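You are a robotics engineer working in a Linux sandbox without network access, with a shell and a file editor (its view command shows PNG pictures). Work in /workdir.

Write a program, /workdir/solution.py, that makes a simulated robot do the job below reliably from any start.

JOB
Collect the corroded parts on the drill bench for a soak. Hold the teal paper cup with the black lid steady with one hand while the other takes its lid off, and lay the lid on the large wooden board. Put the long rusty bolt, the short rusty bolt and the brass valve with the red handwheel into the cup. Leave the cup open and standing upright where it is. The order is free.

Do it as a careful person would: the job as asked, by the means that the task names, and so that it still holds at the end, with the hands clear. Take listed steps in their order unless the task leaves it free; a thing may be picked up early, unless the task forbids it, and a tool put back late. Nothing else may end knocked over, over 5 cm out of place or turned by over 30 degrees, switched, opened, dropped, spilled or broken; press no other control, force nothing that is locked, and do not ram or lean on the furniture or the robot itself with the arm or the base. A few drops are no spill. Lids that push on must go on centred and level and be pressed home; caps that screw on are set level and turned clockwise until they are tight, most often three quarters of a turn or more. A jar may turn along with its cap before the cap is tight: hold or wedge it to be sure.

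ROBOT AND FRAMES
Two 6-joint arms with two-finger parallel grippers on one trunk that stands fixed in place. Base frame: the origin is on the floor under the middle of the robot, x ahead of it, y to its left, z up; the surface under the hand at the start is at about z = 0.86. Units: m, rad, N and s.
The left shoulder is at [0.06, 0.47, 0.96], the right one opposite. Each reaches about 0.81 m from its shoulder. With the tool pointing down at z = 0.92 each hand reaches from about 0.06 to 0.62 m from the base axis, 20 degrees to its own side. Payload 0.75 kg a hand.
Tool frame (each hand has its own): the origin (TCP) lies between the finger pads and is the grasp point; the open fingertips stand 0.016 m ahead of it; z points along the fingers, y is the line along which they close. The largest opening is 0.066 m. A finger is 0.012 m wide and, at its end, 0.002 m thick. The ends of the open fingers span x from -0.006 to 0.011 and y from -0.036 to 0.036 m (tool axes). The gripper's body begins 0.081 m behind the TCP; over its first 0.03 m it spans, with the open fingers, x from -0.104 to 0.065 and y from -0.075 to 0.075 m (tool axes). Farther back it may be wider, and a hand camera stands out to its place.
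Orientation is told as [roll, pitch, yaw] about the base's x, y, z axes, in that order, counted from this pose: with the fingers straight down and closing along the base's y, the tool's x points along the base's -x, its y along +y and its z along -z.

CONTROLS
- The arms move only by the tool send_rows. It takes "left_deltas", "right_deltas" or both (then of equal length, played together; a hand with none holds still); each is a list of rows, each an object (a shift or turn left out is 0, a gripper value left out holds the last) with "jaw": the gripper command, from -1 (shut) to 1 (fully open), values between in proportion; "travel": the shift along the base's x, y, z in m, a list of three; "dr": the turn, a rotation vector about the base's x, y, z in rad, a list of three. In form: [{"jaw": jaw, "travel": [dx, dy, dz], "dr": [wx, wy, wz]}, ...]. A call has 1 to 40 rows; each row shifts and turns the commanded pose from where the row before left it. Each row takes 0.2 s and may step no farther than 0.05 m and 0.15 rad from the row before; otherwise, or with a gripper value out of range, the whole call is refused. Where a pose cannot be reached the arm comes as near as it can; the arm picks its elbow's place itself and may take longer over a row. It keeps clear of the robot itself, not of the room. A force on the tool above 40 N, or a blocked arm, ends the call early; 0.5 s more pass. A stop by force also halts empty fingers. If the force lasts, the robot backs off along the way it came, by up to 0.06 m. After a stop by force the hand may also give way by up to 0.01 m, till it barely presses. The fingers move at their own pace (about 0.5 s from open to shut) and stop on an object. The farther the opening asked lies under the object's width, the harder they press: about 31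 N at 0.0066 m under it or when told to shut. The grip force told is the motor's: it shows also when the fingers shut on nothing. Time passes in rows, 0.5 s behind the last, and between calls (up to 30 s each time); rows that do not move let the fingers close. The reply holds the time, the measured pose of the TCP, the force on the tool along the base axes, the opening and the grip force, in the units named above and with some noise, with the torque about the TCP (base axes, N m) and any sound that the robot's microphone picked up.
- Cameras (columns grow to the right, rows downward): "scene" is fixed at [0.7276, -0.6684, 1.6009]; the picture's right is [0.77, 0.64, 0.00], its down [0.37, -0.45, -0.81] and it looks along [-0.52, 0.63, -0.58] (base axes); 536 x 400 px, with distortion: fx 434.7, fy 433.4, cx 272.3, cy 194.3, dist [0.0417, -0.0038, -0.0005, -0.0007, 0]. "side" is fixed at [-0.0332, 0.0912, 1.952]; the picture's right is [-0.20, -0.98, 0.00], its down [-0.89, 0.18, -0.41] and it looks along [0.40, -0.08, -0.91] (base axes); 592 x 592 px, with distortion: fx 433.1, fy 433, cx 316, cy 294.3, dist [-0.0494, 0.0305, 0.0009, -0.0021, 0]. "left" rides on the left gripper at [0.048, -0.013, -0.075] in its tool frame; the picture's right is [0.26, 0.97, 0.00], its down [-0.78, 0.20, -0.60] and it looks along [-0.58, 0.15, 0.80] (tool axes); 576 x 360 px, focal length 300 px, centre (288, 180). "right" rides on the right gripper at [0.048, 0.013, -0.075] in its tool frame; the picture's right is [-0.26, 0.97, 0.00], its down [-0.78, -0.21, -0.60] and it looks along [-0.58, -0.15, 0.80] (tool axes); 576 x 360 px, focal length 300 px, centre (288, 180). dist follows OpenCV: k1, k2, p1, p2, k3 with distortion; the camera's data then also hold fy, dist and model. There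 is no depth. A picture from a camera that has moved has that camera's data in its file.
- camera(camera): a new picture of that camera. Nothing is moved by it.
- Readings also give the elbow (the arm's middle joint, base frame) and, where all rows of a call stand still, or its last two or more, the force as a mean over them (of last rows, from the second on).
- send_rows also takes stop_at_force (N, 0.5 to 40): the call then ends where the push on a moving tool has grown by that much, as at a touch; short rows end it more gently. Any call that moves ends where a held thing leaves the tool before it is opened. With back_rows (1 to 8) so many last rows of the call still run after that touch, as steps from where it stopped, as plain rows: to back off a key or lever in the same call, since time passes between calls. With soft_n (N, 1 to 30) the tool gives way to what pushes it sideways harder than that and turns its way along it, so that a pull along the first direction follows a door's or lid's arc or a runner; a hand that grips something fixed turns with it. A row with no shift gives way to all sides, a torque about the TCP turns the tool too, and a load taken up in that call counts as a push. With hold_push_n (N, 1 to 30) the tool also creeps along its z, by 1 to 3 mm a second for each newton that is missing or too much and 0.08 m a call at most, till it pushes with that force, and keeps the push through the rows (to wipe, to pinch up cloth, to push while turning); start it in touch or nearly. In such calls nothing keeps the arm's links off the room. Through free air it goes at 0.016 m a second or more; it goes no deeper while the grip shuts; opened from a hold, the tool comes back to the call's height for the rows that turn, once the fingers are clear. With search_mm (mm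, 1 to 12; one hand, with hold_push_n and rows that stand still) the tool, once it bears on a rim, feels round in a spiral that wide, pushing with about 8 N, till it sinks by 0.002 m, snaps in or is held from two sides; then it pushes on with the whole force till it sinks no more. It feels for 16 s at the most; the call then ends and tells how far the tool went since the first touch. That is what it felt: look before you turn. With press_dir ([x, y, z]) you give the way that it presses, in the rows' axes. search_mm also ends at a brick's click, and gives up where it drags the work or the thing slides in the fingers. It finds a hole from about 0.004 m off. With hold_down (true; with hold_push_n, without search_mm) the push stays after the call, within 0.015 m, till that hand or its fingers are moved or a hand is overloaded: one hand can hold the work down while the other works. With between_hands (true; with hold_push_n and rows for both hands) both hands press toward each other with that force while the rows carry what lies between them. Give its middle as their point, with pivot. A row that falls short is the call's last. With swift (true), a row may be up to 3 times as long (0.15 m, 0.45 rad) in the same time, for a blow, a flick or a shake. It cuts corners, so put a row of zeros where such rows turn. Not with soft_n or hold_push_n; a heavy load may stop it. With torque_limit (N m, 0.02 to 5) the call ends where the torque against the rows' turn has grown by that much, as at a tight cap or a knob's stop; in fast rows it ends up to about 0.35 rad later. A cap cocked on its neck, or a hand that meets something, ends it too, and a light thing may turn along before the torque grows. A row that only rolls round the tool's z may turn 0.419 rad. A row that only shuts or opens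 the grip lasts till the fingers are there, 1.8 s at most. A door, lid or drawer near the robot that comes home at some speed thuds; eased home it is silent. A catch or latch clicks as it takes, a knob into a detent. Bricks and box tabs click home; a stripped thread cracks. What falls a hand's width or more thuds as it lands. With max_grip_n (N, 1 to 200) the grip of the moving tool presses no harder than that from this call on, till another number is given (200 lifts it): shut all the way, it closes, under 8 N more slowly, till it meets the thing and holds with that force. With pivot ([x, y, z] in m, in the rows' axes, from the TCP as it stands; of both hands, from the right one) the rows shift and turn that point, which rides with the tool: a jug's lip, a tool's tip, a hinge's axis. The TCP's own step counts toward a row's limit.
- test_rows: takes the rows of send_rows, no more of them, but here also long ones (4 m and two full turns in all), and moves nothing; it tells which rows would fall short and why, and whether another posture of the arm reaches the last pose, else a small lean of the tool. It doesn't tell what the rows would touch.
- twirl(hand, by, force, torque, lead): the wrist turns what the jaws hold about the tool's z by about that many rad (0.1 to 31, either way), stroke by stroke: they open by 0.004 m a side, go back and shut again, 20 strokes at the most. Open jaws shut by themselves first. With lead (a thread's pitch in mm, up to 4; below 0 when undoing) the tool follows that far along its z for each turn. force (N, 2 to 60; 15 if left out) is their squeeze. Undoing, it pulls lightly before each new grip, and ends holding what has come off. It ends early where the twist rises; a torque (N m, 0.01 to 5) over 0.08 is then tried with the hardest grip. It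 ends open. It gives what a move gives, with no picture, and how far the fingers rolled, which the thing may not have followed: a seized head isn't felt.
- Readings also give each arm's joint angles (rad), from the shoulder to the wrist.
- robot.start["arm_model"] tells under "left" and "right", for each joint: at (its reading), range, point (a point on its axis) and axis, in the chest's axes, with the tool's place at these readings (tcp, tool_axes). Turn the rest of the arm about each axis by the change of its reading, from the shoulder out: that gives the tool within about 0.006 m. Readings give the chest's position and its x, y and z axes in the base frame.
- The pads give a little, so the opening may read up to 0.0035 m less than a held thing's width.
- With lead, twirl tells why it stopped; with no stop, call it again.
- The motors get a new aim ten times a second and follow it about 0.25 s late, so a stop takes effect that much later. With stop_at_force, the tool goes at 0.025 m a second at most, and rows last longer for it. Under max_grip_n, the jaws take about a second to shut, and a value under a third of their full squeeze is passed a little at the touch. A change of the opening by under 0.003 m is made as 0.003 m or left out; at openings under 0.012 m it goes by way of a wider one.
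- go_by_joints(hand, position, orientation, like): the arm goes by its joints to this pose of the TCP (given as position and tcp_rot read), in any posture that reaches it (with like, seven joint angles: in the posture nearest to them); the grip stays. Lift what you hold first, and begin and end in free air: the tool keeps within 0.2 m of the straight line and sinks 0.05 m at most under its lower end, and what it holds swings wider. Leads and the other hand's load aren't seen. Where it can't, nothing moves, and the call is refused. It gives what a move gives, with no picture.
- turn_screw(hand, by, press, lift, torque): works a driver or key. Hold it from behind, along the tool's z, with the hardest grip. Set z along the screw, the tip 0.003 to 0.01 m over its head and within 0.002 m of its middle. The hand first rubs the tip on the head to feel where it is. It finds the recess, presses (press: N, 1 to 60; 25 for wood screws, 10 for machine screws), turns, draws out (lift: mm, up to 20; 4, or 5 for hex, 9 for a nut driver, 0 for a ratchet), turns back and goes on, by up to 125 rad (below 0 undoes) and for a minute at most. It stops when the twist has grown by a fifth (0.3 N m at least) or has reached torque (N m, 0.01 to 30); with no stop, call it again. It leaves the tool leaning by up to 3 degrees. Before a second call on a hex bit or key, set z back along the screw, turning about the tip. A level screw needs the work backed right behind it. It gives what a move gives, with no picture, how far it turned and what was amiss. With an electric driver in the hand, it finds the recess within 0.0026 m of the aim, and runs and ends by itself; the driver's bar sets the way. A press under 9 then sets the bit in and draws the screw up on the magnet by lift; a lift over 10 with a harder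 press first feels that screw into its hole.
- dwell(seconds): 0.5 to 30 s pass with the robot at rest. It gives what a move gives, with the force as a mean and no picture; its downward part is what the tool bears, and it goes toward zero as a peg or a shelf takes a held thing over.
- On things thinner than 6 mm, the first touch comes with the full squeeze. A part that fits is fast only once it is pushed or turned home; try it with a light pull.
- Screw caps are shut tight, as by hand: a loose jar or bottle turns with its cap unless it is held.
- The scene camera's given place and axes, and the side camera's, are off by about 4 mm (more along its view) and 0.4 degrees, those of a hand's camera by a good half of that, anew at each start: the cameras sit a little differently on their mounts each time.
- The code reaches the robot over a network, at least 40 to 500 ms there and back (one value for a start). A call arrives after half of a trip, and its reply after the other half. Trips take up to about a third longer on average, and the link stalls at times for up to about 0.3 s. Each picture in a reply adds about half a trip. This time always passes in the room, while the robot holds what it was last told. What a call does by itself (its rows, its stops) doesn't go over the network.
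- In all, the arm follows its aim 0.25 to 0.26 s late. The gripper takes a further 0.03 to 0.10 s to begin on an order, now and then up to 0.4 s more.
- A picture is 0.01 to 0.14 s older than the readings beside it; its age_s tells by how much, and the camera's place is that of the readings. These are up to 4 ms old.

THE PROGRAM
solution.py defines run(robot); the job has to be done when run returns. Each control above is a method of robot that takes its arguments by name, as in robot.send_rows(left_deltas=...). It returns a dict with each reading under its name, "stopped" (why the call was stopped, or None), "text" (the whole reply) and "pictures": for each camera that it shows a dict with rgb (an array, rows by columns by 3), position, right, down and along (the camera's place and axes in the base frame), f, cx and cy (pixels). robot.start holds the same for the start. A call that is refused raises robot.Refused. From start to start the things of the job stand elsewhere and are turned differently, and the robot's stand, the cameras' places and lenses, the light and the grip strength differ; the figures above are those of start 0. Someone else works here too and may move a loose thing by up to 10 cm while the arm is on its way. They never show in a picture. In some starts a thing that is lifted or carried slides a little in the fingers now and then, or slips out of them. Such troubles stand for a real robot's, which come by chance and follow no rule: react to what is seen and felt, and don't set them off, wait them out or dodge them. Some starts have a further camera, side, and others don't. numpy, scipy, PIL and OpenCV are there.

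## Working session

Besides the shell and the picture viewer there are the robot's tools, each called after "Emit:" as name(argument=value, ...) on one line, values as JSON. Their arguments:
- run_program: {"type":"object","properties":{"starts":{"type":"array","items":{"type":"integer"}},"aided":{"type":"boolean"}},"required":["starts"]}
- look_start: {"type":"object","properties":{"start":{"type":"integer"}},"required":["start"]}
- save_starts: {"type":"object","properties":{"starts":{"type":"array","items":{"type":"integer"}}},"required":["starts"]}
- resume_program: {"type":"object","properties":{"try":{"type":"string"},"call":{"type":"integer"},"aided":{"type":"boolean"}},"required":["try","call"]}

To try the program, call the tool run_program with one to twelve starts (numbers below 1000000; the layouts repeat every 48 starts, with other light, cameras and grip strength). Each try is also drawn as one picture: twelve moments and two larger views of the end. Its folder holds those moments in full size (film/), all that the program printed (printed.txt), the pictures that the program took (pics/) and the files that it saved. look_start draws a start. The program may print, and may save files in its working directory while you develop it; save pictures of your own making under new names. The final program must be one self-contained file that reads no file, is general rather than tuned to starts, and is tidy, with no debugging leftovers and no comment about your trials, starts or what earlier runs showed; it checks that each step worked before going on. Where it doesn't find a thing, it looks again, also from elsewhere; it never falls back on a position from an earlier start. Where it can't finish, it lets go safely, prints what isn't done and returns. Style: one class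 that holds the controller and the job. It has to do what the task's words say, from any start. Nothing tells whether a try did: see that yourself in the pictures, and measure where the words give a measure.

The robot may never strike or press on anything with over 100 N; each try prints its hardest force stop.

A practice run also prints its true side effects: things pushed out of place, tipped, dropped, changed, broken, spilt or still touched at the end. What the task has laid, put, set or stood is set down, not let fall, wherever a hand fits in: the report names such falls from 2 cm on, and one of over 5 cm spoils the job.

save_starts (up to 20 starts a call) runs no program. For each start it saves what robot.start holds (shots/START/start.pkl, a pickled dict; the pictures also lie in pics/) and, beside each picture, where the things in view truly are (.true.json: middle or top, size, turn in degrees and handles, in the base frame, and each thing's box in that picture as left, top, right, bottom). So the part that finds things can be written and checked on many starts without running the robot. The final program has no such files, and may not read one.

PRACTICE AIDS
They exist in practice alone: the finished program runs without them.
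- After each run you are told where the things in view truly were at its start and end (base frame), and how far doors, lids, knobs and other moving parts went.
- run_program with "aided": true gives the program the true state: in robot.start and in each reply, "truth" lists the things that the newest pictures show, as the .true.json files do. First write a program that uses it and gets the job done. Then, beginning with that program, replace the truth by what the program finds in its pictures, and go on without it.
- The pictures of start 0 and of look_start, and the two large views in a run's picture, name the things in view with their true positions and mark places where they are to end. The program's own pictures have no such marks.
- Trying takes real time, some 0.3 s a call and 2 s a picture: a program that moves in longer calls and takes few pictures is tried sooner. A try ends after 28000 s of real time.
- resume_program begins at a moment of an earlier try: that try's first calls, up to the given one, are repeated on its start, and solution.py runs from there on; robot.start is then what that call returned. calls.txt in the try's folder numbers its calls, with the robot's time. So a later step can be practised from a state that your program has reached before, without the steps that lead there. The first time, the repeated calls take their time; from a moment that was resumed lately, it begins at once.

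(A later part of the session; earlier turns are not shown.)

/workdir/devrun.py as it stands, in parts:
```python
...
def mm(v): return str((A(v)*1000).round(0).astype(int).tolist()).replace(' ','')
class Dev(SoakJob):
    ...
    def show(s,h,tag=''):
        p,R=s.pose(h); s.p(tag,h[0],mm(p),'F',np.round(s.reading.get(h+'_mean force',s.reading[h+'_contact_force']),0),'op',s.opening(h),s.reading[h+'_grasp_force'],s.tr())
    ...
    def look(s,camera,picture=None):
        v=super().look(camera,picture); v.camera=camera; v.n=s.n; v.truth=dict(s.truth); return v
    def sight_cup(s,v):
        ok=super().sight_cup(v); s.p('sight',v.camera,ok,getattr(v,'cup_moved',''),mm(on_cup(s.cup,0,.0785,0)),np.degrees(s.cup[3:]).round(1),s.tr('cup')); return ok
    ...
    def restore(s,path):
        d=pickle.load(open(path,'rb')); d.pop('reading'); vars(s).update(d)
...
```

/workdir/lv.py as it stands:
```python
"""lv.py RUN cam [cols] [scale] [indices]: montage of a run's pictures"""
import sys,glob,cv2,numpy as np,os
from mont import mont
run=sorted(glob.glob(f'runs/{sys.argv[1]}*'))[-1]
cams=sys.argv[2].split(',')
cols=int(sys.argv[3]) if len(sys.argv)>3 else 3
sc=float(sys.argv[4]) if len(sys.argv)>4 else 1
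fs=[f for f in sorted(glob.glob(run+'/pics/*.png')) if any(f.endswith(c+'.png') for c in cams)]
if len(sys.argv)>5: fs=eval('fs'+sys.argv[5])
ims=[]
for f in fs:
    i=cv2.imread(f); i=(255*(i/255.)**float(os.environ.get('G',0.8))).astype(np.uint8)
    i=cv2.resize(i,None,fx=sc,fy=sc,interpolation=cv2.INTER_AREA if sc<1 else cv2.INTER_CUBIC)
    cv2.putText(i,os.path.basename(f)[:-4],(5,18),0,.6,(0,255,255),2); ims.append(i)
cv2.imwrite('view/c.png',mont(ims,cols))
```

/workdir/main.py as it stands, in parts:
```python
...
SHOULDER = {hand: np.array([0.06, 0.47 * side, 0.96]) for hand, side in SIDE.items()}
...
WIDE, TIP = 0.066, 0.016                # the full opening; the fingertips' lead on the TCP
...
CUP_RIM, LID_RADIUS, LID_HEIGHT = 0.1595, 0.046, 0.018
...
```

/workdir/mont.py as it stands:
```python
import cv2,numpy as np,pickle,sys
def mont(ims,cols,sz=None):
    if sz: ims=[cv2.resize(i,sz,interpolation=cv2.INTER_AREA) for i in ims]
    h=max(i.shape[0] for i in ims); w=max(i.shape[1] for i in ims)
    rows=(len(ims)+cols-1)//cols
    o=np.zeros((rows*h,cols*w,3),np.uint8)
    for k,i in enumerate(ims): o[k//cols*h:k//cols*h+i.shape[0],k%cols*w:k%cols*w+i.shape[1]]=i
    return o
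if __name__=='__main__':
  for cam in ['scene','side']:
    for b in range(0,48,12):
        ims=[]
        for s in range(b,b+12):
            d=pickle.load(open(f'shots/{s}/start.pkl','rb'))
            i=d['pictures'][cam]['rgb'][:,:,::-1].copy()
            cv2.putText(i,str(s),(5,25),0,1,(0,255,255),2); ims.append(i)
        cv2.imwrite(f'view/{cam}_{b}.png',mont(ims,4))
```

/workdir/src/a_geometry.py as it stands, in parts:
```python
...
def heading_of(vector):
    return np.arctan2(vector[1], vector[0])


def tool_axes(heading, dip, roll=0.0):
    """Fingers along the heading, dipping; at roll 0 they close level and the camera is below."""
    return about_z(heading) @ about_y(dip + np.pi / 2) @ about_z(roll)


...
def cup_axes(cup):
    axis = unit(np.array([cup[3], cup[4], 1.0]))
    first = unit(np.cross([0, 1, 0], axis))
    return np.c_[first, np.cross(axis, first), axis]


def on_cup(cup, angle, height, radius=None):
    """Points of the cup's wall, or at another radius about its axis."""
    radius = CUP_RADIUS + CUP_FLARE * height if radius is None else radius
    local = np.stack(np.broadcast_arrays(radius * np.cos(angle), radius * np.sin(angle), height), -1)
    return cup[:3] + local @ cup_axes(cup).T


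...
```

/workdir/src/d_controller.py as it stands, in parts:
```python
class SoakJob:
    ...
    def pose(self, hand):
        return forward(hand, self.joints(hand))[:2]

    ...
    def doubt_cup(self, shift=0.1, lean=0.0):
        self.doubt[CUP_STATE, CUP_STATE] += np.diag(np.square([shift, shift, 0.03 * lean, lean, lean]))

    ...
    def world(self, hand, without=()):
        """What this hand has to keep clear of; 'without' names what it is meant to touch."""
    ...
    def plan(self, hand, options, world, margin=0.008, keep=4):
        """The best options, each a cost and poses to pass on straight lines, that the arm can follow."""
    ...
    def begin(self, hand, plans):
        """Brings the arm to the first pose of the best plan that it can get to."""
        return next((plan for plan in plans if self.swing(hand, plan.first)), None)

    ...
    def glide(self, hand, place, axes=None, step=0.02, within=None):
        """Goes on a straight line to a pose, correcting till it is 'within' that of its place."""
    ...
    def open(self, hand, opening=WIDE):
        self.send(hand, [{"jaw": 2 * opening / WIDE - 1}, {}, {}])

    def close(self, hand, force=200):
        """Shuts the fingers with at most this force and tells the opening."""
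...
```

Emit:
run_program(starts=[2], aided=true)

```text
start 2: the program ran to its end; ended at 67 s after 49 calls; force stops 0; side effects: coffee cup is still touched; picture: runs/017_start2/film.png
truly, at the start (base frame, m): paper coffee cup middle [0.338, 0.06, 0.941], turned 4.0 degrees; long rusty bolt middle [0.328, -0.134, 0.868], turned 96.0 degrees; short rusty bolt middle [0.433, -0.069, 0.868], turned 150.0 degrees; tarnished brass valve middle [0.464, -0.221, 0.888], turned -88.0 degrees; drill vise screw middle [0.453, 0.355, 1.07], turned to -0.0 degrees (shut 0.0, open 2520.0); drill vise jaw middle [0.53, 0.355, 1.069], slid to -0.0 (shut 0.0, open 0.028); drill press switch middle [0.52, 0.355, 1.331], turned to -0.0 degrees (shut 0.0, open 50.0); drill press chuck middle [0.585, 0.355, 1.212], turned to 0.0 degrees (shut 0.0, open 360.0); drill press table middle [0.59, 0.355, 1.041], slid to 0.06 (shut 0.0, open 0.08); drill press quill middle [0.585, 0.355, 1.303], slid to -0.0 (shut 0.0, open 0.07); pine block middle [0.55, -0.37, 0.875], turned 0.0 degrees; drill press feed lever middle [0.62, 0.269, 1.33], turned to -0.0 degrees (shut 0.0, open 160.0); cup lid middle [0.338, 0.06, 1.032], turned 4.0 degrees
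truly, at the end (base frame, m): paper coffee cup middle [0.338, 0.058, 0.941], turned 3.0 degrees; long rusty bolt middle [0.328, -0.134, 0.868], turned 96.0 degrees; short rusty bolt middle [0.433, -0.069, 0.868], turned 150.0 degrees; tarnished brass valve middle [0.464, -0.221, 0.888], turned -88.0 degrees; cup lid middle [0.338, 0.058, 1.032], turned 3.0 degrees; spring clamp handle middle [0.33, -0.205, 0.712], turned to -0.2 degrees (shut -28.0, open 14.0); spring clamp middle [0.296, -0.205, 0.711], turned 0.0 degrees; drill vise screw middle [0.453, 0.355, 1.07], turned to -0.0 degrees (shut 0.0, open 2520.0); drill vise jaw middle [0.53, 0.355, 1.069], slid to -0.0 (shut 0.0, open 0.028); oak board middle [0.65, -0.2, 0.875], turned 0.0 degrees; spring clamp middle [0.296, -0.33, 0.711], turned 0.0 degrees; spring clamp handle middle [0.33, -0.33, 0.712], turned to -0.2 degrees (shut -28.0, open 14.0); pine block middle [0.55, -0.37, 0.875], turned 0.0 degrees; drill press table middle [0.59, 0.355, 1.041], slid to 0.06 (shut 0.0, open 0.08)
truly, parts that move: drill vise screw turns from 0 (shut) to 2520 (open) degrees: -0 at the start, -0 to -0 on the way, -0 at the end; drill vise jaw slides from 0 (shut) to 28 (open) mm: -0 at the start, -0 to -0 on the way, -0 at the end; drill press switch turns from 0 (shut) to 50 (open) degrees: -0 at the start, -0 to -0 on the way, -0 at the end; drill press chuck turns from 0 (shut) to 360 (open) degrees: 0 at the start, 0 to 0 on the way, 0 at the end; drill press table slides from 0 (shut) to 80 (open) mm: 60 at the start, 60 to 60 on the way, 60 at the end; drill press quill slides from 0 (shut) to 70 (open) mm: -0 at the start, -0 to -0 on the way, -0 at the end; drill press feed lever turns from 0 (shut) to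 160 (open) degrees: -0 at the start, -0 to -0 on the way, -0 at the end; spring clamp handle turns from -28 (shut) to 14 (open) degrees: -0.2 at the start, -0.2 to -0.2 on the way, -0.2 at the end
```

```bash
cd /workdir; cat runs/017*/log.txt; tail -2 runs/017*/calls.txt | cut -c1-200; python lv.py 017 left,scene,side 3 0.8 '[-5:]'
```

```text
  0     0 True [0.3416 0.0659 0.8625 0.     0.    ]
  4     4 sight right True False [351,49,941] [ 0. -0.] cup[338,60,941]y4t0
 10    14 sight right True False [346,49,941] [ 0. -0.] cup[338,60,941]y4t0
 14    20 sight right True False [345,50,941] [ 0. -0.] cup[338,60,941]y4t0
 16    23 sight right True False [345,50,941] [ 0.  -0.1] cup[338,60,941]y4t0
 16    23 True
 20    28 sight left True False [337,55,941] [ 0.  -0.1] cup[338,60,941]y4t0
 25    36 sight left True False [335,56,941] [-0.  -0.1] cup[338,60,941]y4t0
 29    42 sight left True False [335,56,941] [-0.  -0.1] cup[338,60,941]y4t0
 31    45 sight left True False [334,57,940] [-0.  -0.1] cup[338,60,941]y4t0
 31    45 True
 31    45 cal left [ 0.13 -0.19  0.   -2.1   0.02  0.48] [-0.  -0.4 -3.5] sd [0.17 0.2  0.19 0.09 0.08 0.21] [0.3 0.3 0.6]
 31    45 cal right [ 1.24  0.01  0.39 -3.23  0.01 -1.86] [ 0.1 -1.9 -0.4] sd [0.15 0.17 0.18 0.08 0.06 0.24] [0.3 0.4 0.6]
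 37    52 sight left True False [334,57,940] [-0.  -0.1] cup[338,60,941]y4t0
 40    56 sight left True False [334,57,940] [-0.  -0.1] cup[338,60,941]y4t0
 46    66 True
 46    66  l [326,67,889] F [-3.  7.  6.] op 0.0602 8.0 cup[338,58,941]y3t0 lid[338,58,1032]y3t0
 49    66  l [326,67,889] F [-3.  7.  6.] op 0.0602 8.0 cup[338,58,941]y3t0 lid[338,58,1032]y3t0
 49    66 SNAP snap 49
48 66.7 s camera
49 66.9 s camera
```

View /workdir/view/c.png

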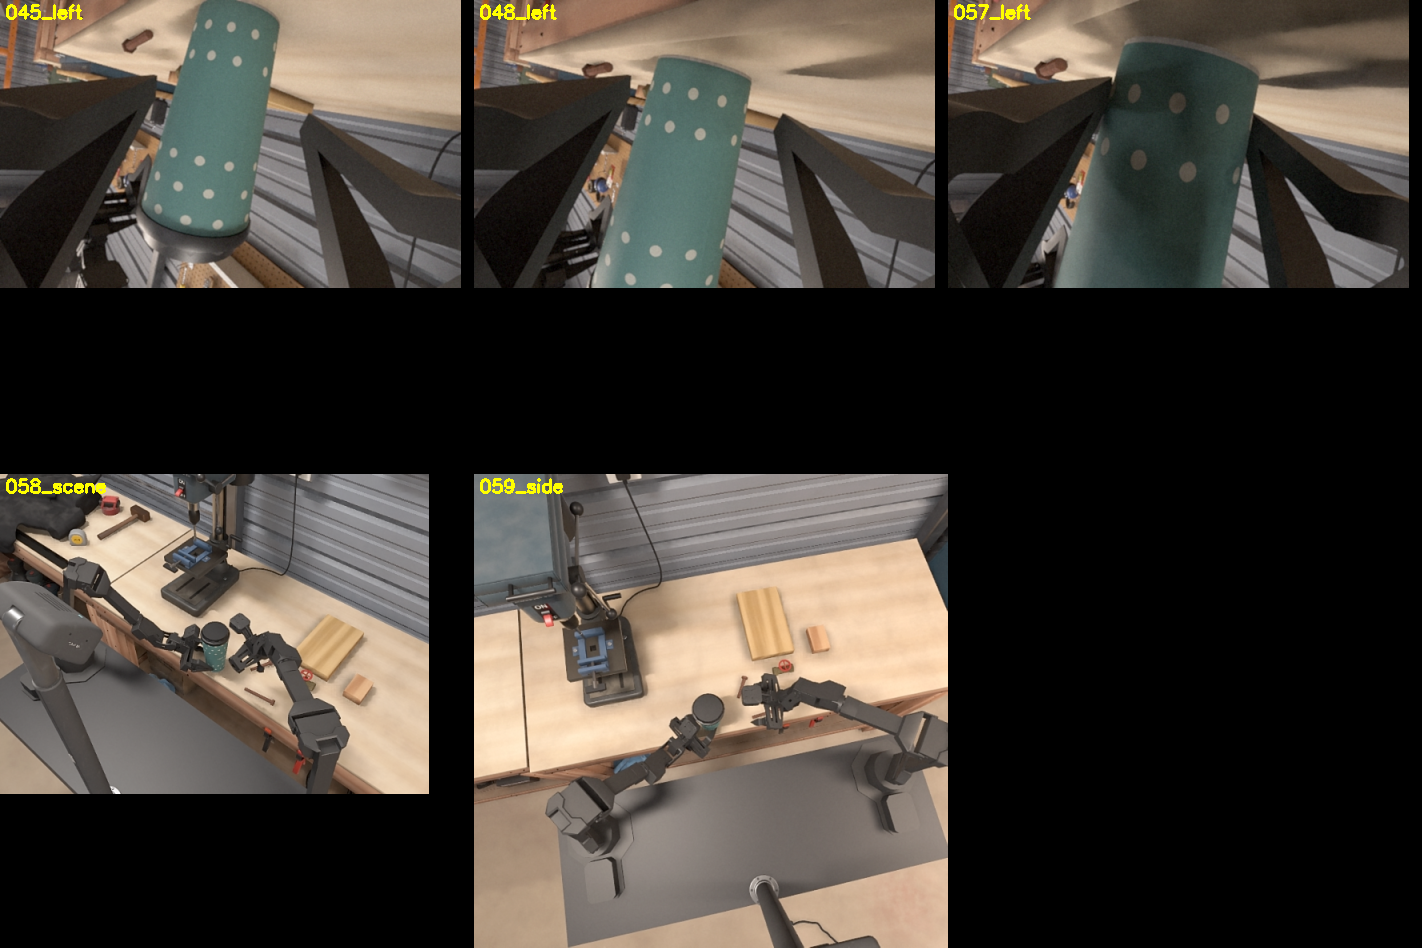

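```bash
cd /workdir; cat >> src/e_job.py <<'EOF'
    # --------------------------------------------------------------------------------- the lid

    def lid_grip(self, grip, radius, up=0.0):
        """The right hand's pose whose lower fingertip, once shut on the lid, is at this radius."""
        cup = self.cup
        axes = cup_axes(cup) @ tool_axes(grip.heading, grip.dip, grip.roll)
        upward = axes[:, 1] * np.sign(axes[2, 1])
        return on_cup(cup, grip.heading + np.pi, CUP_RIM + up, radius) - TIP * axes[:, 2] + 0.008 * upward, axes

EOF
cat > solution.py <<'EOF'
import sys; sys.path.insert(0,'/workdir')
from devrun import *
def run(robot):
    j=Dev(robot); j.restore('/workdir/runs/017_start2/snap.pkl'); h='right'
    j.open(h,.04); out=heading_of(j.cup[:3]-SHOULDER[h]); first=True
    for dip,r in ((15,.045),(15,.043),(15,.041),(25,.044),(25,.042),(5,.043),(5,.041)):
        opts=[SimpleNamespace(heading=out+by,dip=np.radians(dip),roll=ro,cost=abs(by)) for by in np.arange(-.6,.61,.15) for ro in (np.pi/2,-np.pi/2)]
        for o in opts: o.poses=[j.lid_grip(o,.09,0),j.lid_grip(o,.04),j.lid_grip(o,.04,.05)]
        g=j.begin(h,j.plan(h,opts,j.world(h,('cup',))))
        j.doubt_cup(.003,.03); j.sight_cup(j.look(h))
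        j.glide(h,*j.lid_grip(g,.055),step=.01,within=.0012)
        j.glide(h,*j.lid_grip(g,r),step=.004,within=.0008); j.show(h,f'dip {dip} r {r} roll {g.roll:.1f} by {g.heading-out:.2f} err {mm(j.pose(h)[0]-j.lid_grip(g,r)[0])}')
        j.close(h,6); j.look(h); j.show(h,'closed')
        j.open(h,.04); j.glide(h,*j.lid_grip(g,.09),step=.01)
    j.look('side');j.show(h)
EOF
```

```text
(no output)
```

Emit:
resume_program(try="017_start2", call=49, aided=true)

```text
start 2: the program ran to its end; ended at 212 s after 98 calls; force stops 0; side effects: coffee cup is still touched; picture: runs/018_start2/film.png
truly, at the start (base frame, m): paper coffee cup middle [0.338, 0.06, 0.941], turned 4.0 degrees; long rusty bolt middle [0.328, -0.134, 0.868], turned 96.0 degrees; short rusty bolt middle [0.433, -0.069, 0.868], turned 150.0 degrees; tarnished brass valve middle [0.464, -0.221, 0.888], turned -88.0 degrees; drill vise screw middle [0.453, 0.355, 1.07], turned to -0.0 degrees (shut 0.0, open 2520.0); drill vise jaw middle [0.53, 0.355, 1.069], slid to -0.0 (shut 0.0, open 0.028); drill press switch middle [0.52, 0.355, 1.331], turned to -0.0 degrees (shut 0.0, open 50.0); drill press chuck middle [0.585, 0.355, 1.212], turned to 0.0 degrees (shut 0.0, open 360.0); drill press table middle [0.59, 0.355, 1.041], slid to 0.06 (shut 0.0, open 0.08); drill press quill middle [0.585, 0.355, 1.303], slid to -0.0 (shut 0.0, open 0.07); pine block middle [0.55, -0.37, 0.875], turned 0.0 degrees; drill press feed lever middle [0.62, 0.269, 1.33], turned to -0.0 degrees (shut 0.0, open 160.0); cup lid middle [0.338, 0.06, 1.032], turned 4.0 degrees
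truly, at the end (base frame, m): paper coffee cup middle [0.337, 0.049, 0.944], turned -1.0 degrees; long rusty bolt middle [0.328, -0.134, 0.868], turned 96.0 degrees; short rusty bolt middle [0.433, -0.069, 0.868], turned 150.0 degrees; tarnished brass valve middle [0.464, -0.221, 0.888], turned -88.0 degrees; cup lid middle [0.342, 0.046, 1.033], turned 6.0 degrees; spring clamp handle middle [0.33, -0.205, 0.712], turned to -0.2 degrees (shut -28.0, open 14.0); spring clamp middle [0.296, -0.205, 0.711], turned 0.0 degrees; drill vise screw middle [0.453, 0.355, 1.07], turned to -0.0 degrees (shut 0.0, open 2520.0); drill vise jaw middle [0.53, 0.355, 1.069], slid to -0.0 (shut 0.0, open 0.028); drill press table middle [0.59, 0.355, 1.041], slid to 0.06 (shut 0.0, open 0.08); oak board middle [0.65, -0.2, 0.875], turned 0.0 degrees; spring clamp middle [0.296, -0.33, 0.711], turned 0.0 degrees
truly, parts that move: drill vise screw turns from 0 (shut) to 2520 (open) degrees: -0 at the start, -0 to -0 on the way, -0 at the end; drill vise jaw slides from 0 (shut) to 28 (open) mm: -0 at the start, -0 to -0 on the way, -0 at the end; drill press switch turns from 0 (shut) to 50 (open) degrees: -0 at the start, -0 to -0 on the way, -0 at the end; drill press chuck turns from 0 (shut) to 360 (open) degrees: 0 at the start, 0 to 0 on the way, 0 at the end; drill press table slides from 0 (shut) to 80 (open) mm: 60 at the start, 60 to 60 on the way, 60 at the end; drill press quill slides from 0 (shut) to 70 (open) mm: -0 at the start, -0 to -0 on the way, -0 at the end; drill press feed lever turns from 0 (shut) to 160 (open) degrees: -0 at the start, -0 to -0 on the way, -0 at the end; spring clamp handle turns from -28 (shut) to 14 (open) degrees: -0.2 at the start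, -0.2 to -0.2 on the way, -0.2 at the end
```

```bash
cd /workdir; cat runs/018*/log.txt; G=0.6 python lv.py 018 right 4 0.7 '[-13::2]'
```

```text
 53    72 sight right True False [336,56,940] [0.4 0.5] cup[338,57,941]y3t0
 61    82 dip 15 r 0.045 roll 1.6 by 0.30 err [0,0,2] r [327,-1,1035] F [2. 2. 3.] op 0.04 0.1 cup[338,56,941]y3t0 lid[338,56,1032]y3t0
 64    87 closed r [328,0,1035] F [-3. -5.  1.] op 0.0 11.4 cup[339,58,942]y3t2 lid[340,60,1033]y3t2
 68    92 sight right True False [338,57,940] [1.4 1.8] cup[339,58,942]y3t2
 72    98 dip 15 r 0.043 roll 1.6 by 0.30 err [0,1,0] r [330,5,1034] F [-3. -4.  2.] op 0.04 0.1 cup[339,57,942]y3t2 lid[341,59,1033]y3t2
 75   105 closed r [331,6,1037] F [-2. -6.  2.] op 0.0228 4.5 cup[340,59,942]y3t3 lid[342,63,1033]y3t3
 79   110 sight right True False [338,57,940] [1.7 2.5] cup[340,59,942]y3t2
 84   117 dip 15 r 0.041 roll 1.6 by 0.30 err [0,0,0] r [331,8,1035] F [-2. -3.  4.] op 0.0399 0.6 cup[340,59,942]y3t3 lid[341,62,1033]y3t3
 89   126 closed r [336,8,1038] F [ -4. -10.   1.] op 0.0096 4.3 cup[344,61,943]y4t4 lid[347,67,1033]y5t4
 94   134 sight right True False [339,59,940] [1.7 3.3] cup[341,59,942]y3t3
100   143 dip 25 r 0.044 roll -1.6 by 0.30 err [0,1,0] r [332,11,1038] F [-1. -4.  4.] op 0.0396 0.2 cup[340,58,942]y3t3 lid[343,62,1033]y3t3
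103   150 closed r [336,11,1042] F [-0. -4.  4.] op 0.0199 4.4 cup[342,60,943]y3t4 lid[346,65,1033]y4t4
107   155 sight right True False [340,59,940] [2.1 3.2] cup[341,59,943]y3t3
112   162 dip 25 r 0.042 roll -1.6 by 0.30 err [0,0,0] r [334,12,1038] F [-3. -4.  2.] op 0.0398 0.0 cup[341,59,942]y3t3 lid[344,62,1033]y3t3
115   166 closed r [334,9,1043] F [ 3.  3. -0.] op 0.0179 7.3 cup[342,60,943]y3t4 lid[345,64,1033]y4t4
121   175 sight right True False [339,57,941] [2.2 2.7] cup[341,59,943]y3t3
128   185 dip 5 r 0.043 roll 1.6 by 0.00 err [-1,0,-1] r [314,9,1034] F [7. 6. 0.] op 0.0399 0.2 cup[340,58,943]y2t3 lid[344,62,1033]y3t3
129   189 NOTE send_rows None ['heard: pop']
131   190 closed r [315,8,1037] F [ 4.  7. -6.] op 0.0 9.5 cup[341,59,943]y2t4 lid[350,67,1031]y10t4
135   194 sight right True False [338,57,942] [2.4 2.9] cup[340,59,943]y2t4
141   202 dip 5 r 0.041 roll 1.6 by 0.00 err [0,-1,0] r [316,11,1035] F [ 4.  7. -6.] op 0.04 0.2 cup[340,59,943]y2t4 lid[350,67,1031]y10t3
144   207 closed r [317,11,1036] F [-4. -8.  3.] op 0.0 13.2 cup[341,60,943]y2t4 lid[351,70,1031]y10t4
147   211  r [292,-32,1035] F [-3. -6.  7.] op 0.04 0.0 cup[337,49,944]y-1t6 lid[342,46,1033]y6t6
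```

View /workdir/view/c.png

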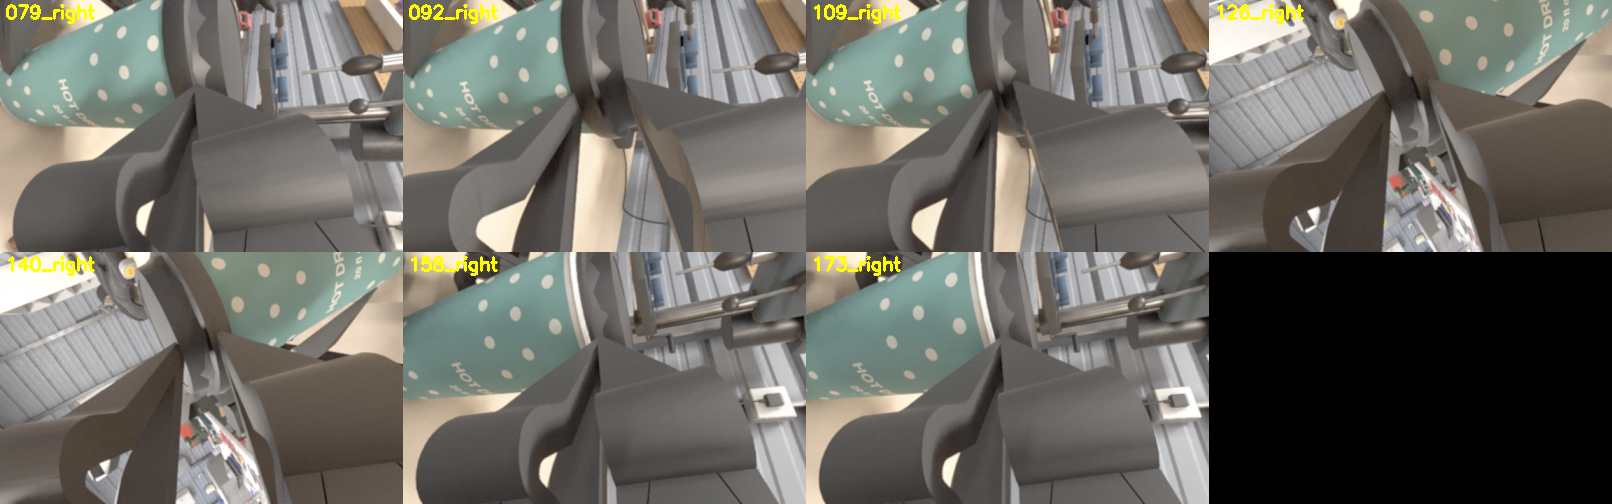

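```bash
cd /workdir; ls; wc -l src/*.py; cat src/a_geometry.py
```

```text
__pycache__
bundle.pkl
crop.py
devrun.py
dv.py
fing.py
fing2.py
fitcone.py
lib.py
lv.py
main.py
mont.py
pics
runs
shots
solution.py
src
start0
summ.py
t1.py
t10.py
t11.py
t12.py
t2.py
t3.py
t4.py
t5.py
t6.py
t7.py
t8.py
t9.py
view
vis.py
  236 src/a_geometry.py
  218 src/b_vision.py
  336 src/d_controller.py
   31 src/e_job.py
  821 total
"""Takes the lid off the paper cup, lays it on the board and puts the corroded parts into the cup.

The left hand holds the cup and the right hand does the rest. Both arms are first calibrated by
looking at the cup; from then on every pose is a true pose in the base frame (m, rad, N).
"""
from itertools import product
from types import SimpleNamespace

import cv2
import numpy as np
from scipy.ndimage import map_coordinates
from scipy.optimize import least_squares
from scipy.spatial import cKDTree
from scipy.spatial.transform import Rotation

# ---------------------------------------------------------------------------------- the robot

UP = np.array([0.0, 0.0, 1.0])
SIDE = {"left": 1, "right": -1}
OTHER = {"left": "right", "right": "left"}
SHOULDER = {hand: np.array([0.06, 0.47 * side, 0.96]) for hand, side in SIDE.items()}
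UPPER_ARM, FOREARM, HAND = np.array([0.05955, 0.0, 0.3]), 0.3, 0.1998
JOINT_LOW = np.array([-3.054, -1.815, 0.3, -3.054, -1.832, -3.054])
JOINT_HIGH = np.array([3.054, 1.221, 3.0, 3.054, 2.199, 3.054])
JOINT_SWEEP = np.array([0.6, 0.6, 0.45, 0.15, 0.2, 0.12])    # m that the hand moves for a rad
TOOL_DOWN = np.diag([-1.0, 1.0, -1.0])
WIDE, TIP = 0.066, 0.016                # the full opening; the fingertips' lead on the TCP

# The right hand's camera in the tool frame (columns: right, down, along); the left is its mirror.
CAMERA_PLACE = np.array([0.0476, 0.0127, -0.0747])
CAMERA_AXES = np.array([[-0.256, -0.7758, -0.5767], [0.9667, -0.2054, -0.1528], [0.0, -0.5966, 0.8025]])
# Four edges of the open fingers in that camera: both ends (column, row, tool y) and the outer side.
FINGER_EDGES = (((175.3, 143.0, -0.0385), (116.9, 174.3, -0.044), 1),
                ((196.9, 175.2, -0.0345), (179.8, 259.6, -0.0355), -1),
                ((405.5, 88.4, 0.0385), (490.5, 94.6, 0.044), -1),
                ((395.1, 135.8, 0.0345), (442.2, 224.3, 0.0355), 1))
# Sections of a finger (z, x from, x to, thickness) and the outline of the gripper's body.
FINGER = ((TIP, -0.006, 0.006, 0.003), (-0.002, -0.009, 0.01, 0.007),
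          (-0.02, -0.0125, 0.0145, 0.012), (-0.05, -0.02, 0.023, 0.022))
GRIPPER = np.array([(x, y, z) for z, xs, ys in (
    (-0.081, (-0.025, 0.03), (-0.072, -0.036, 0.0, 0.036, 0.072)),
    (-0.125, (-0.025, 0.03), (-0.072, 0.072)),
    (-0.078, (0.063,), (-0.02, 0.0, 0.02)),
    (-0.105, (-0.104, -0.06), (-0.022, 0.0, 0.022)),
    (-0.14, (-0.12, -0.06, 0.05), (-0.025, 0.025))) for x in xs for y in ys])

# The estimate: for each arm its joint offsets and its camera's shift and turn; then the cup.
ARM_STATE = {"left": slice(0, 12), "right": slice(12, 24)}
CUP_STATE = slice(24, 29)
ARM_DOUBT = [0.02, 0.008, 0.005, 0.06, 0.04, 0.06, 0.0015, 0.0015, 0.003, 0.004, 0.004, 0.004]

# --------------------------------------------------------------------------------- the things

TABLE = 0.86
BENCH_COLOUR = (212, 184, 151)
BENCH_GRID = np.array(list(product(np.arange(0.31, 0.8, 0.01), np.arange(-0.6, 0.7, 0.01), [TABLE])))
# A cup's pose is the middle of the teal wall's foot and the lean of its axis: x, y, z, ax, ay.
CUP_FOOT, CUP_RADIUS, CUP_FLARE, CUP_WALL = TABLE + 0.0025, 0.0305, 0.0838, 0.155
CUP_RIM, LID_RADIUS, LID_HEIGHT = 0.1595, 0.046, 0.018
DOT_ROWS = np.array([0.0168, 0.0371, 0.1059, 0.1262, 0.1465])
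DOT_STEP = np.pi / 6                    # every second row is staggered by half of this
# The drill press as boxes about its spindle: base, table, vise screw, chuck, head, feed lever.
DRILL = np.array([[-0.12, -0.095, TABLE, 0.2, 0.095, 0.897], [-0.088, -0.088, 1.0, 0.2, 0.088, 1.09],
                  [-0.148, -0.032, 1.038, -0.08, 0.032, 1.102], [-0.03, -0.03, 1.09, 0.2, 0.03, 1.3],
                  [-0.08, -0.08, 1.27, 0.3, 0.08, 1.6], [-0.092, -0.12, 1.19, 0.15, -0.08, 1.44]])
# The wall, the robot's mast and the bases of its arms.
ROOM = np.array([[0.86, -2, 0, 2, 2, 3], [-1, -0.12, 0, 0.0, 0.12, 3],
                 [-0.04, 0.37, 0, 0.14, 0.57, 1.0], [-0.04, -0.57, 0, 0.14, -0.37, 1.0]])


# ------------------------------------------------------------------------------------ geometry

def norm(vector):
    return np.linalg.norm(vector, axis=-1)


def unit(vector):
    return vector / (norm(vector)[..., None] + 1e-12)


def turn(rotation_vector):
    return cv2.Rodrigues(np.array(rotation_vector, float))[0]


def turn_between(first, second):
    return Rotation.from_matrix(second @ first.T).as_rotvec()


def about_z(angle):
    c, s = np.cos(angle), np.sin(angle)
    return np.array([[c, -s, 0], [s, c, 0], [0, 0, 1]])


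def about_y(angle):
    c, s = np.cos(angle), np.sin(angle)
    return np.array([[c, 0, s], [0, 1, 0], [-s, 0, c]])


def level(heading):
    """The level unit vector(s) of a heading."""
    return np.stack([np.cos(heading), np.sin(heading), np.zeros_like(heading)], -1)


def heading_of(vector):
    return np.arctan2(vector[1], vector[0])


def tool_axes(heading, dip, roll=0.0):
    """Fingers along the heading, dipping; at roll 0 they close level and the camera is below."""
    return about_z(heading) @ about_y(dip + np.pi / 2) @ about_z(roll)


def slope(function, at, step=1e-5):
    """The Jacobian of a function, by differences."""
    value = function(at)
    return np.stack([(function(at + step * e) - value) / step for e in np.eye(len(at))], -1)


def forward(hand, q):
    """The TCP, the tool's axes and the elbow at the joint angles q."""
    base = about_z(q[0])
    elbow = SHOULDER[hand] + base @ about_y(q[1]) @ UPPER_ARM
    forearm = base @ about_y(q[1] + q[2])
    axes = forearm @ about_z(q[3]) @ about_y(q[4]) @ about_z(q[5])
    return elbow + FOREARM * forearm[:, 2] + HAND * axes[:, 2], axes, elbow


def inverse(hand, place, axes):
    """The joint angles of a pose, for each of the wrist's two postures that is within range."""
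    wrist = place - HAND * axes[:, 2] - SHOULDER[hand]
    upper, crook = norm(UPPER_ARM), np.arctan2(UPPER_ARM[0], UPPER_ARM[2])
    cosine = (wrist @ wrist - upper ** 2 - FOREARM ** 2) / (2 * upper * FOREARM)
    if abs(cosine) > 1:
        return []
    bend = np.arccos(cosine)
    lean = (np.arctan2(norm(wrist[:2]), wrist[2]) - crook
            - np.arctan2(FOREARM * np.sin(bend), upper + FOREARM * cosine))
    arm = [heading_of(wrist), lean, bend + crook]
    m = (about_z(arm[0]) @ about_y(arm[1] + arm[2])).T @ axes
    both = [np.array(arm + [np.arctan2(s * m[1, 2], s * m[0, 2]), s * np.arccos(np.clip(m[2, 2], -1, 1)),
                            np.arctan2(s * m[2, 1], -s * m[2, 0])]) for s in (1, -1)]
    return [q for q in both if np.all((q > JOINT_LOW + 0.1) & (q < JOINT_HIGH - 0.1))]


def straight(hand, q, place, axes, step=0.02):
    """The joint path along a straight line from q to a pose, or None if the arm can't follow it."""
    start, start_axes, _ = forward(hand, q)
    twist = turn_between(start_axes, axes)
    count = int(max(norm(place - start) / step, norm(twist) / (5 * step))) + 1
    path = []
    for share in np.arange(1, count + 1) / count:
        near = [p for p in inverse(hand, start + share * (place - start), turn(share * twist) @ start_axes)
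                if np.abs(p - q).max() < 0.4 and abs(p[4]) > 0.12]
        if not near:
            return None
        q = near[0]
        path.append(q)
    return path


def joint_signs(hand):
    return np.array([-SIDE[hand], 1, 1, -SIDE[hand], 1, -SIDE[hand]])


def joint_play(hand, q):
    """By how much each motor's aim must lead the joint to move it down, and to move it up."""
    place, axes, _ = forward(hand, q)
    reach = norm((place - HAND * axes[:, 2] - SHOULDER[hand])[:2])
    return (np.array([-0.002, -0.095 * reach, -0.011, -0.003, -0.002, -0.003]),
            np.array([0.002, -0.012 * reach, 0.002, 0.003, 0.002, 0.003]))


def finger_points(opening, side):
    return np.array([(x, side * (opening / 2 + y), z) for z, *xs, thick in FINGER for x in xs for y in (0, thick)])


def camera_mount(hand):
    mirror = np.diag([1, -SIDE[hand], 1])
    return mirror @ CAMERA_PLACE, mirror @ CAMERA_AXES @ np.diag([-SIDE[hand], 1, 1])


def camera_pose(hand, read_q, errors):
    """Where a hand's camera truly is, given the joint readings and that arm's estimated errors."""
    place, axes, _ = forward(hand, read_q + errors[:6])
    seat, seat_axes = camera_mount(hand)
    return place + axes @ (seat + seat_axes @ errors[6:9]), axes @ seat_axes @ turn(errors[9:])


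def arm_balls(hand, q, opening, load=None):
    """The arm as balls (x, y, z, radius), with those of a load that are given in the tool frame."""
    place, axes, elbow = forward(hand, q)
    tool = np.vstack([finger_points(opening, 1), finger_points(opening, -1), GRIPPER])
    tool = np.c_[tool, np.zeros(len(tool))]
    if load is not None:
        tool = np.vstack([tool, load])
    wrist = place - HAND * axes[:, 2]
    links = np.vstack([np.linspace(elbow, wrist, 7), np.linspace(SHOULDER[hand], elbow, 5)[2:-1],
                       wrist + np.outer([0.045, 0.09], axes[:, 2])])
    return np.vstack([np.c_[place + tool[:, :3] @ axes.T, tool[:, 3]], np.c_[links, np.full(len(links), 0.04)]])


def gap_to_boxes(balls, boxes):
    """The least gap between balls and upright boxes (low corner, high corner)."""
    if not len(boxes):
        return np.inf
    out = np.maximum(boxes[:, :3] - balls[:, None, :3], balls[:, None, :3] - boxes[:, 3:])
    return ((norm(np.maximum(out, 0)) + np.minimum(out.max(-1), 0)).min(1) - balls[:, 3]).min()


def gap_to_balls(balls, others):
    if not len(others):
        return np.inf
    return (norm(balls[:, None, :3] - others[:, :3]) - balls[:, None, 3] - others[:, 3]).min()


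def cup_axes(cup):
    axis = unit(np.array([cup[3], cup[4], 1.0]))
    first = unit(np.cross([0, 1, 0], axis))
    return np.c_[first, np.cross(axis, first), axis]


def on_cup(cup, angle, height, radius=None):
    """Points of the cup's wall, or at another radius about its axis."""
    radius = CUP_RADIUS + CUP_FLARE * height if radius is None else radius
    local = np.stack(np.broadcast_arrays(radius * np.cos(angle), radius * np.sin(angle), height), -1)
    return cup[:3] + local @ cup_axes(cup).T


def gap_to_cup(balls, cup, height):
    local = (balls[:, :3] - cup[:3]) @ cup_axes(cup)
    aside = norm(local[:, :2]) - np.minimum(CUP_RADIUS + 0.1 * local[:, 2], LID_RADIUS)
    above = local[:, 2] - height
    inside = np.minimum(np.maximum(aside, above), 0)
    return (np.hypot(np.maximum(aside, 0), np.maximum(above, 0)) + inside - balls[:, 3]).min()
```

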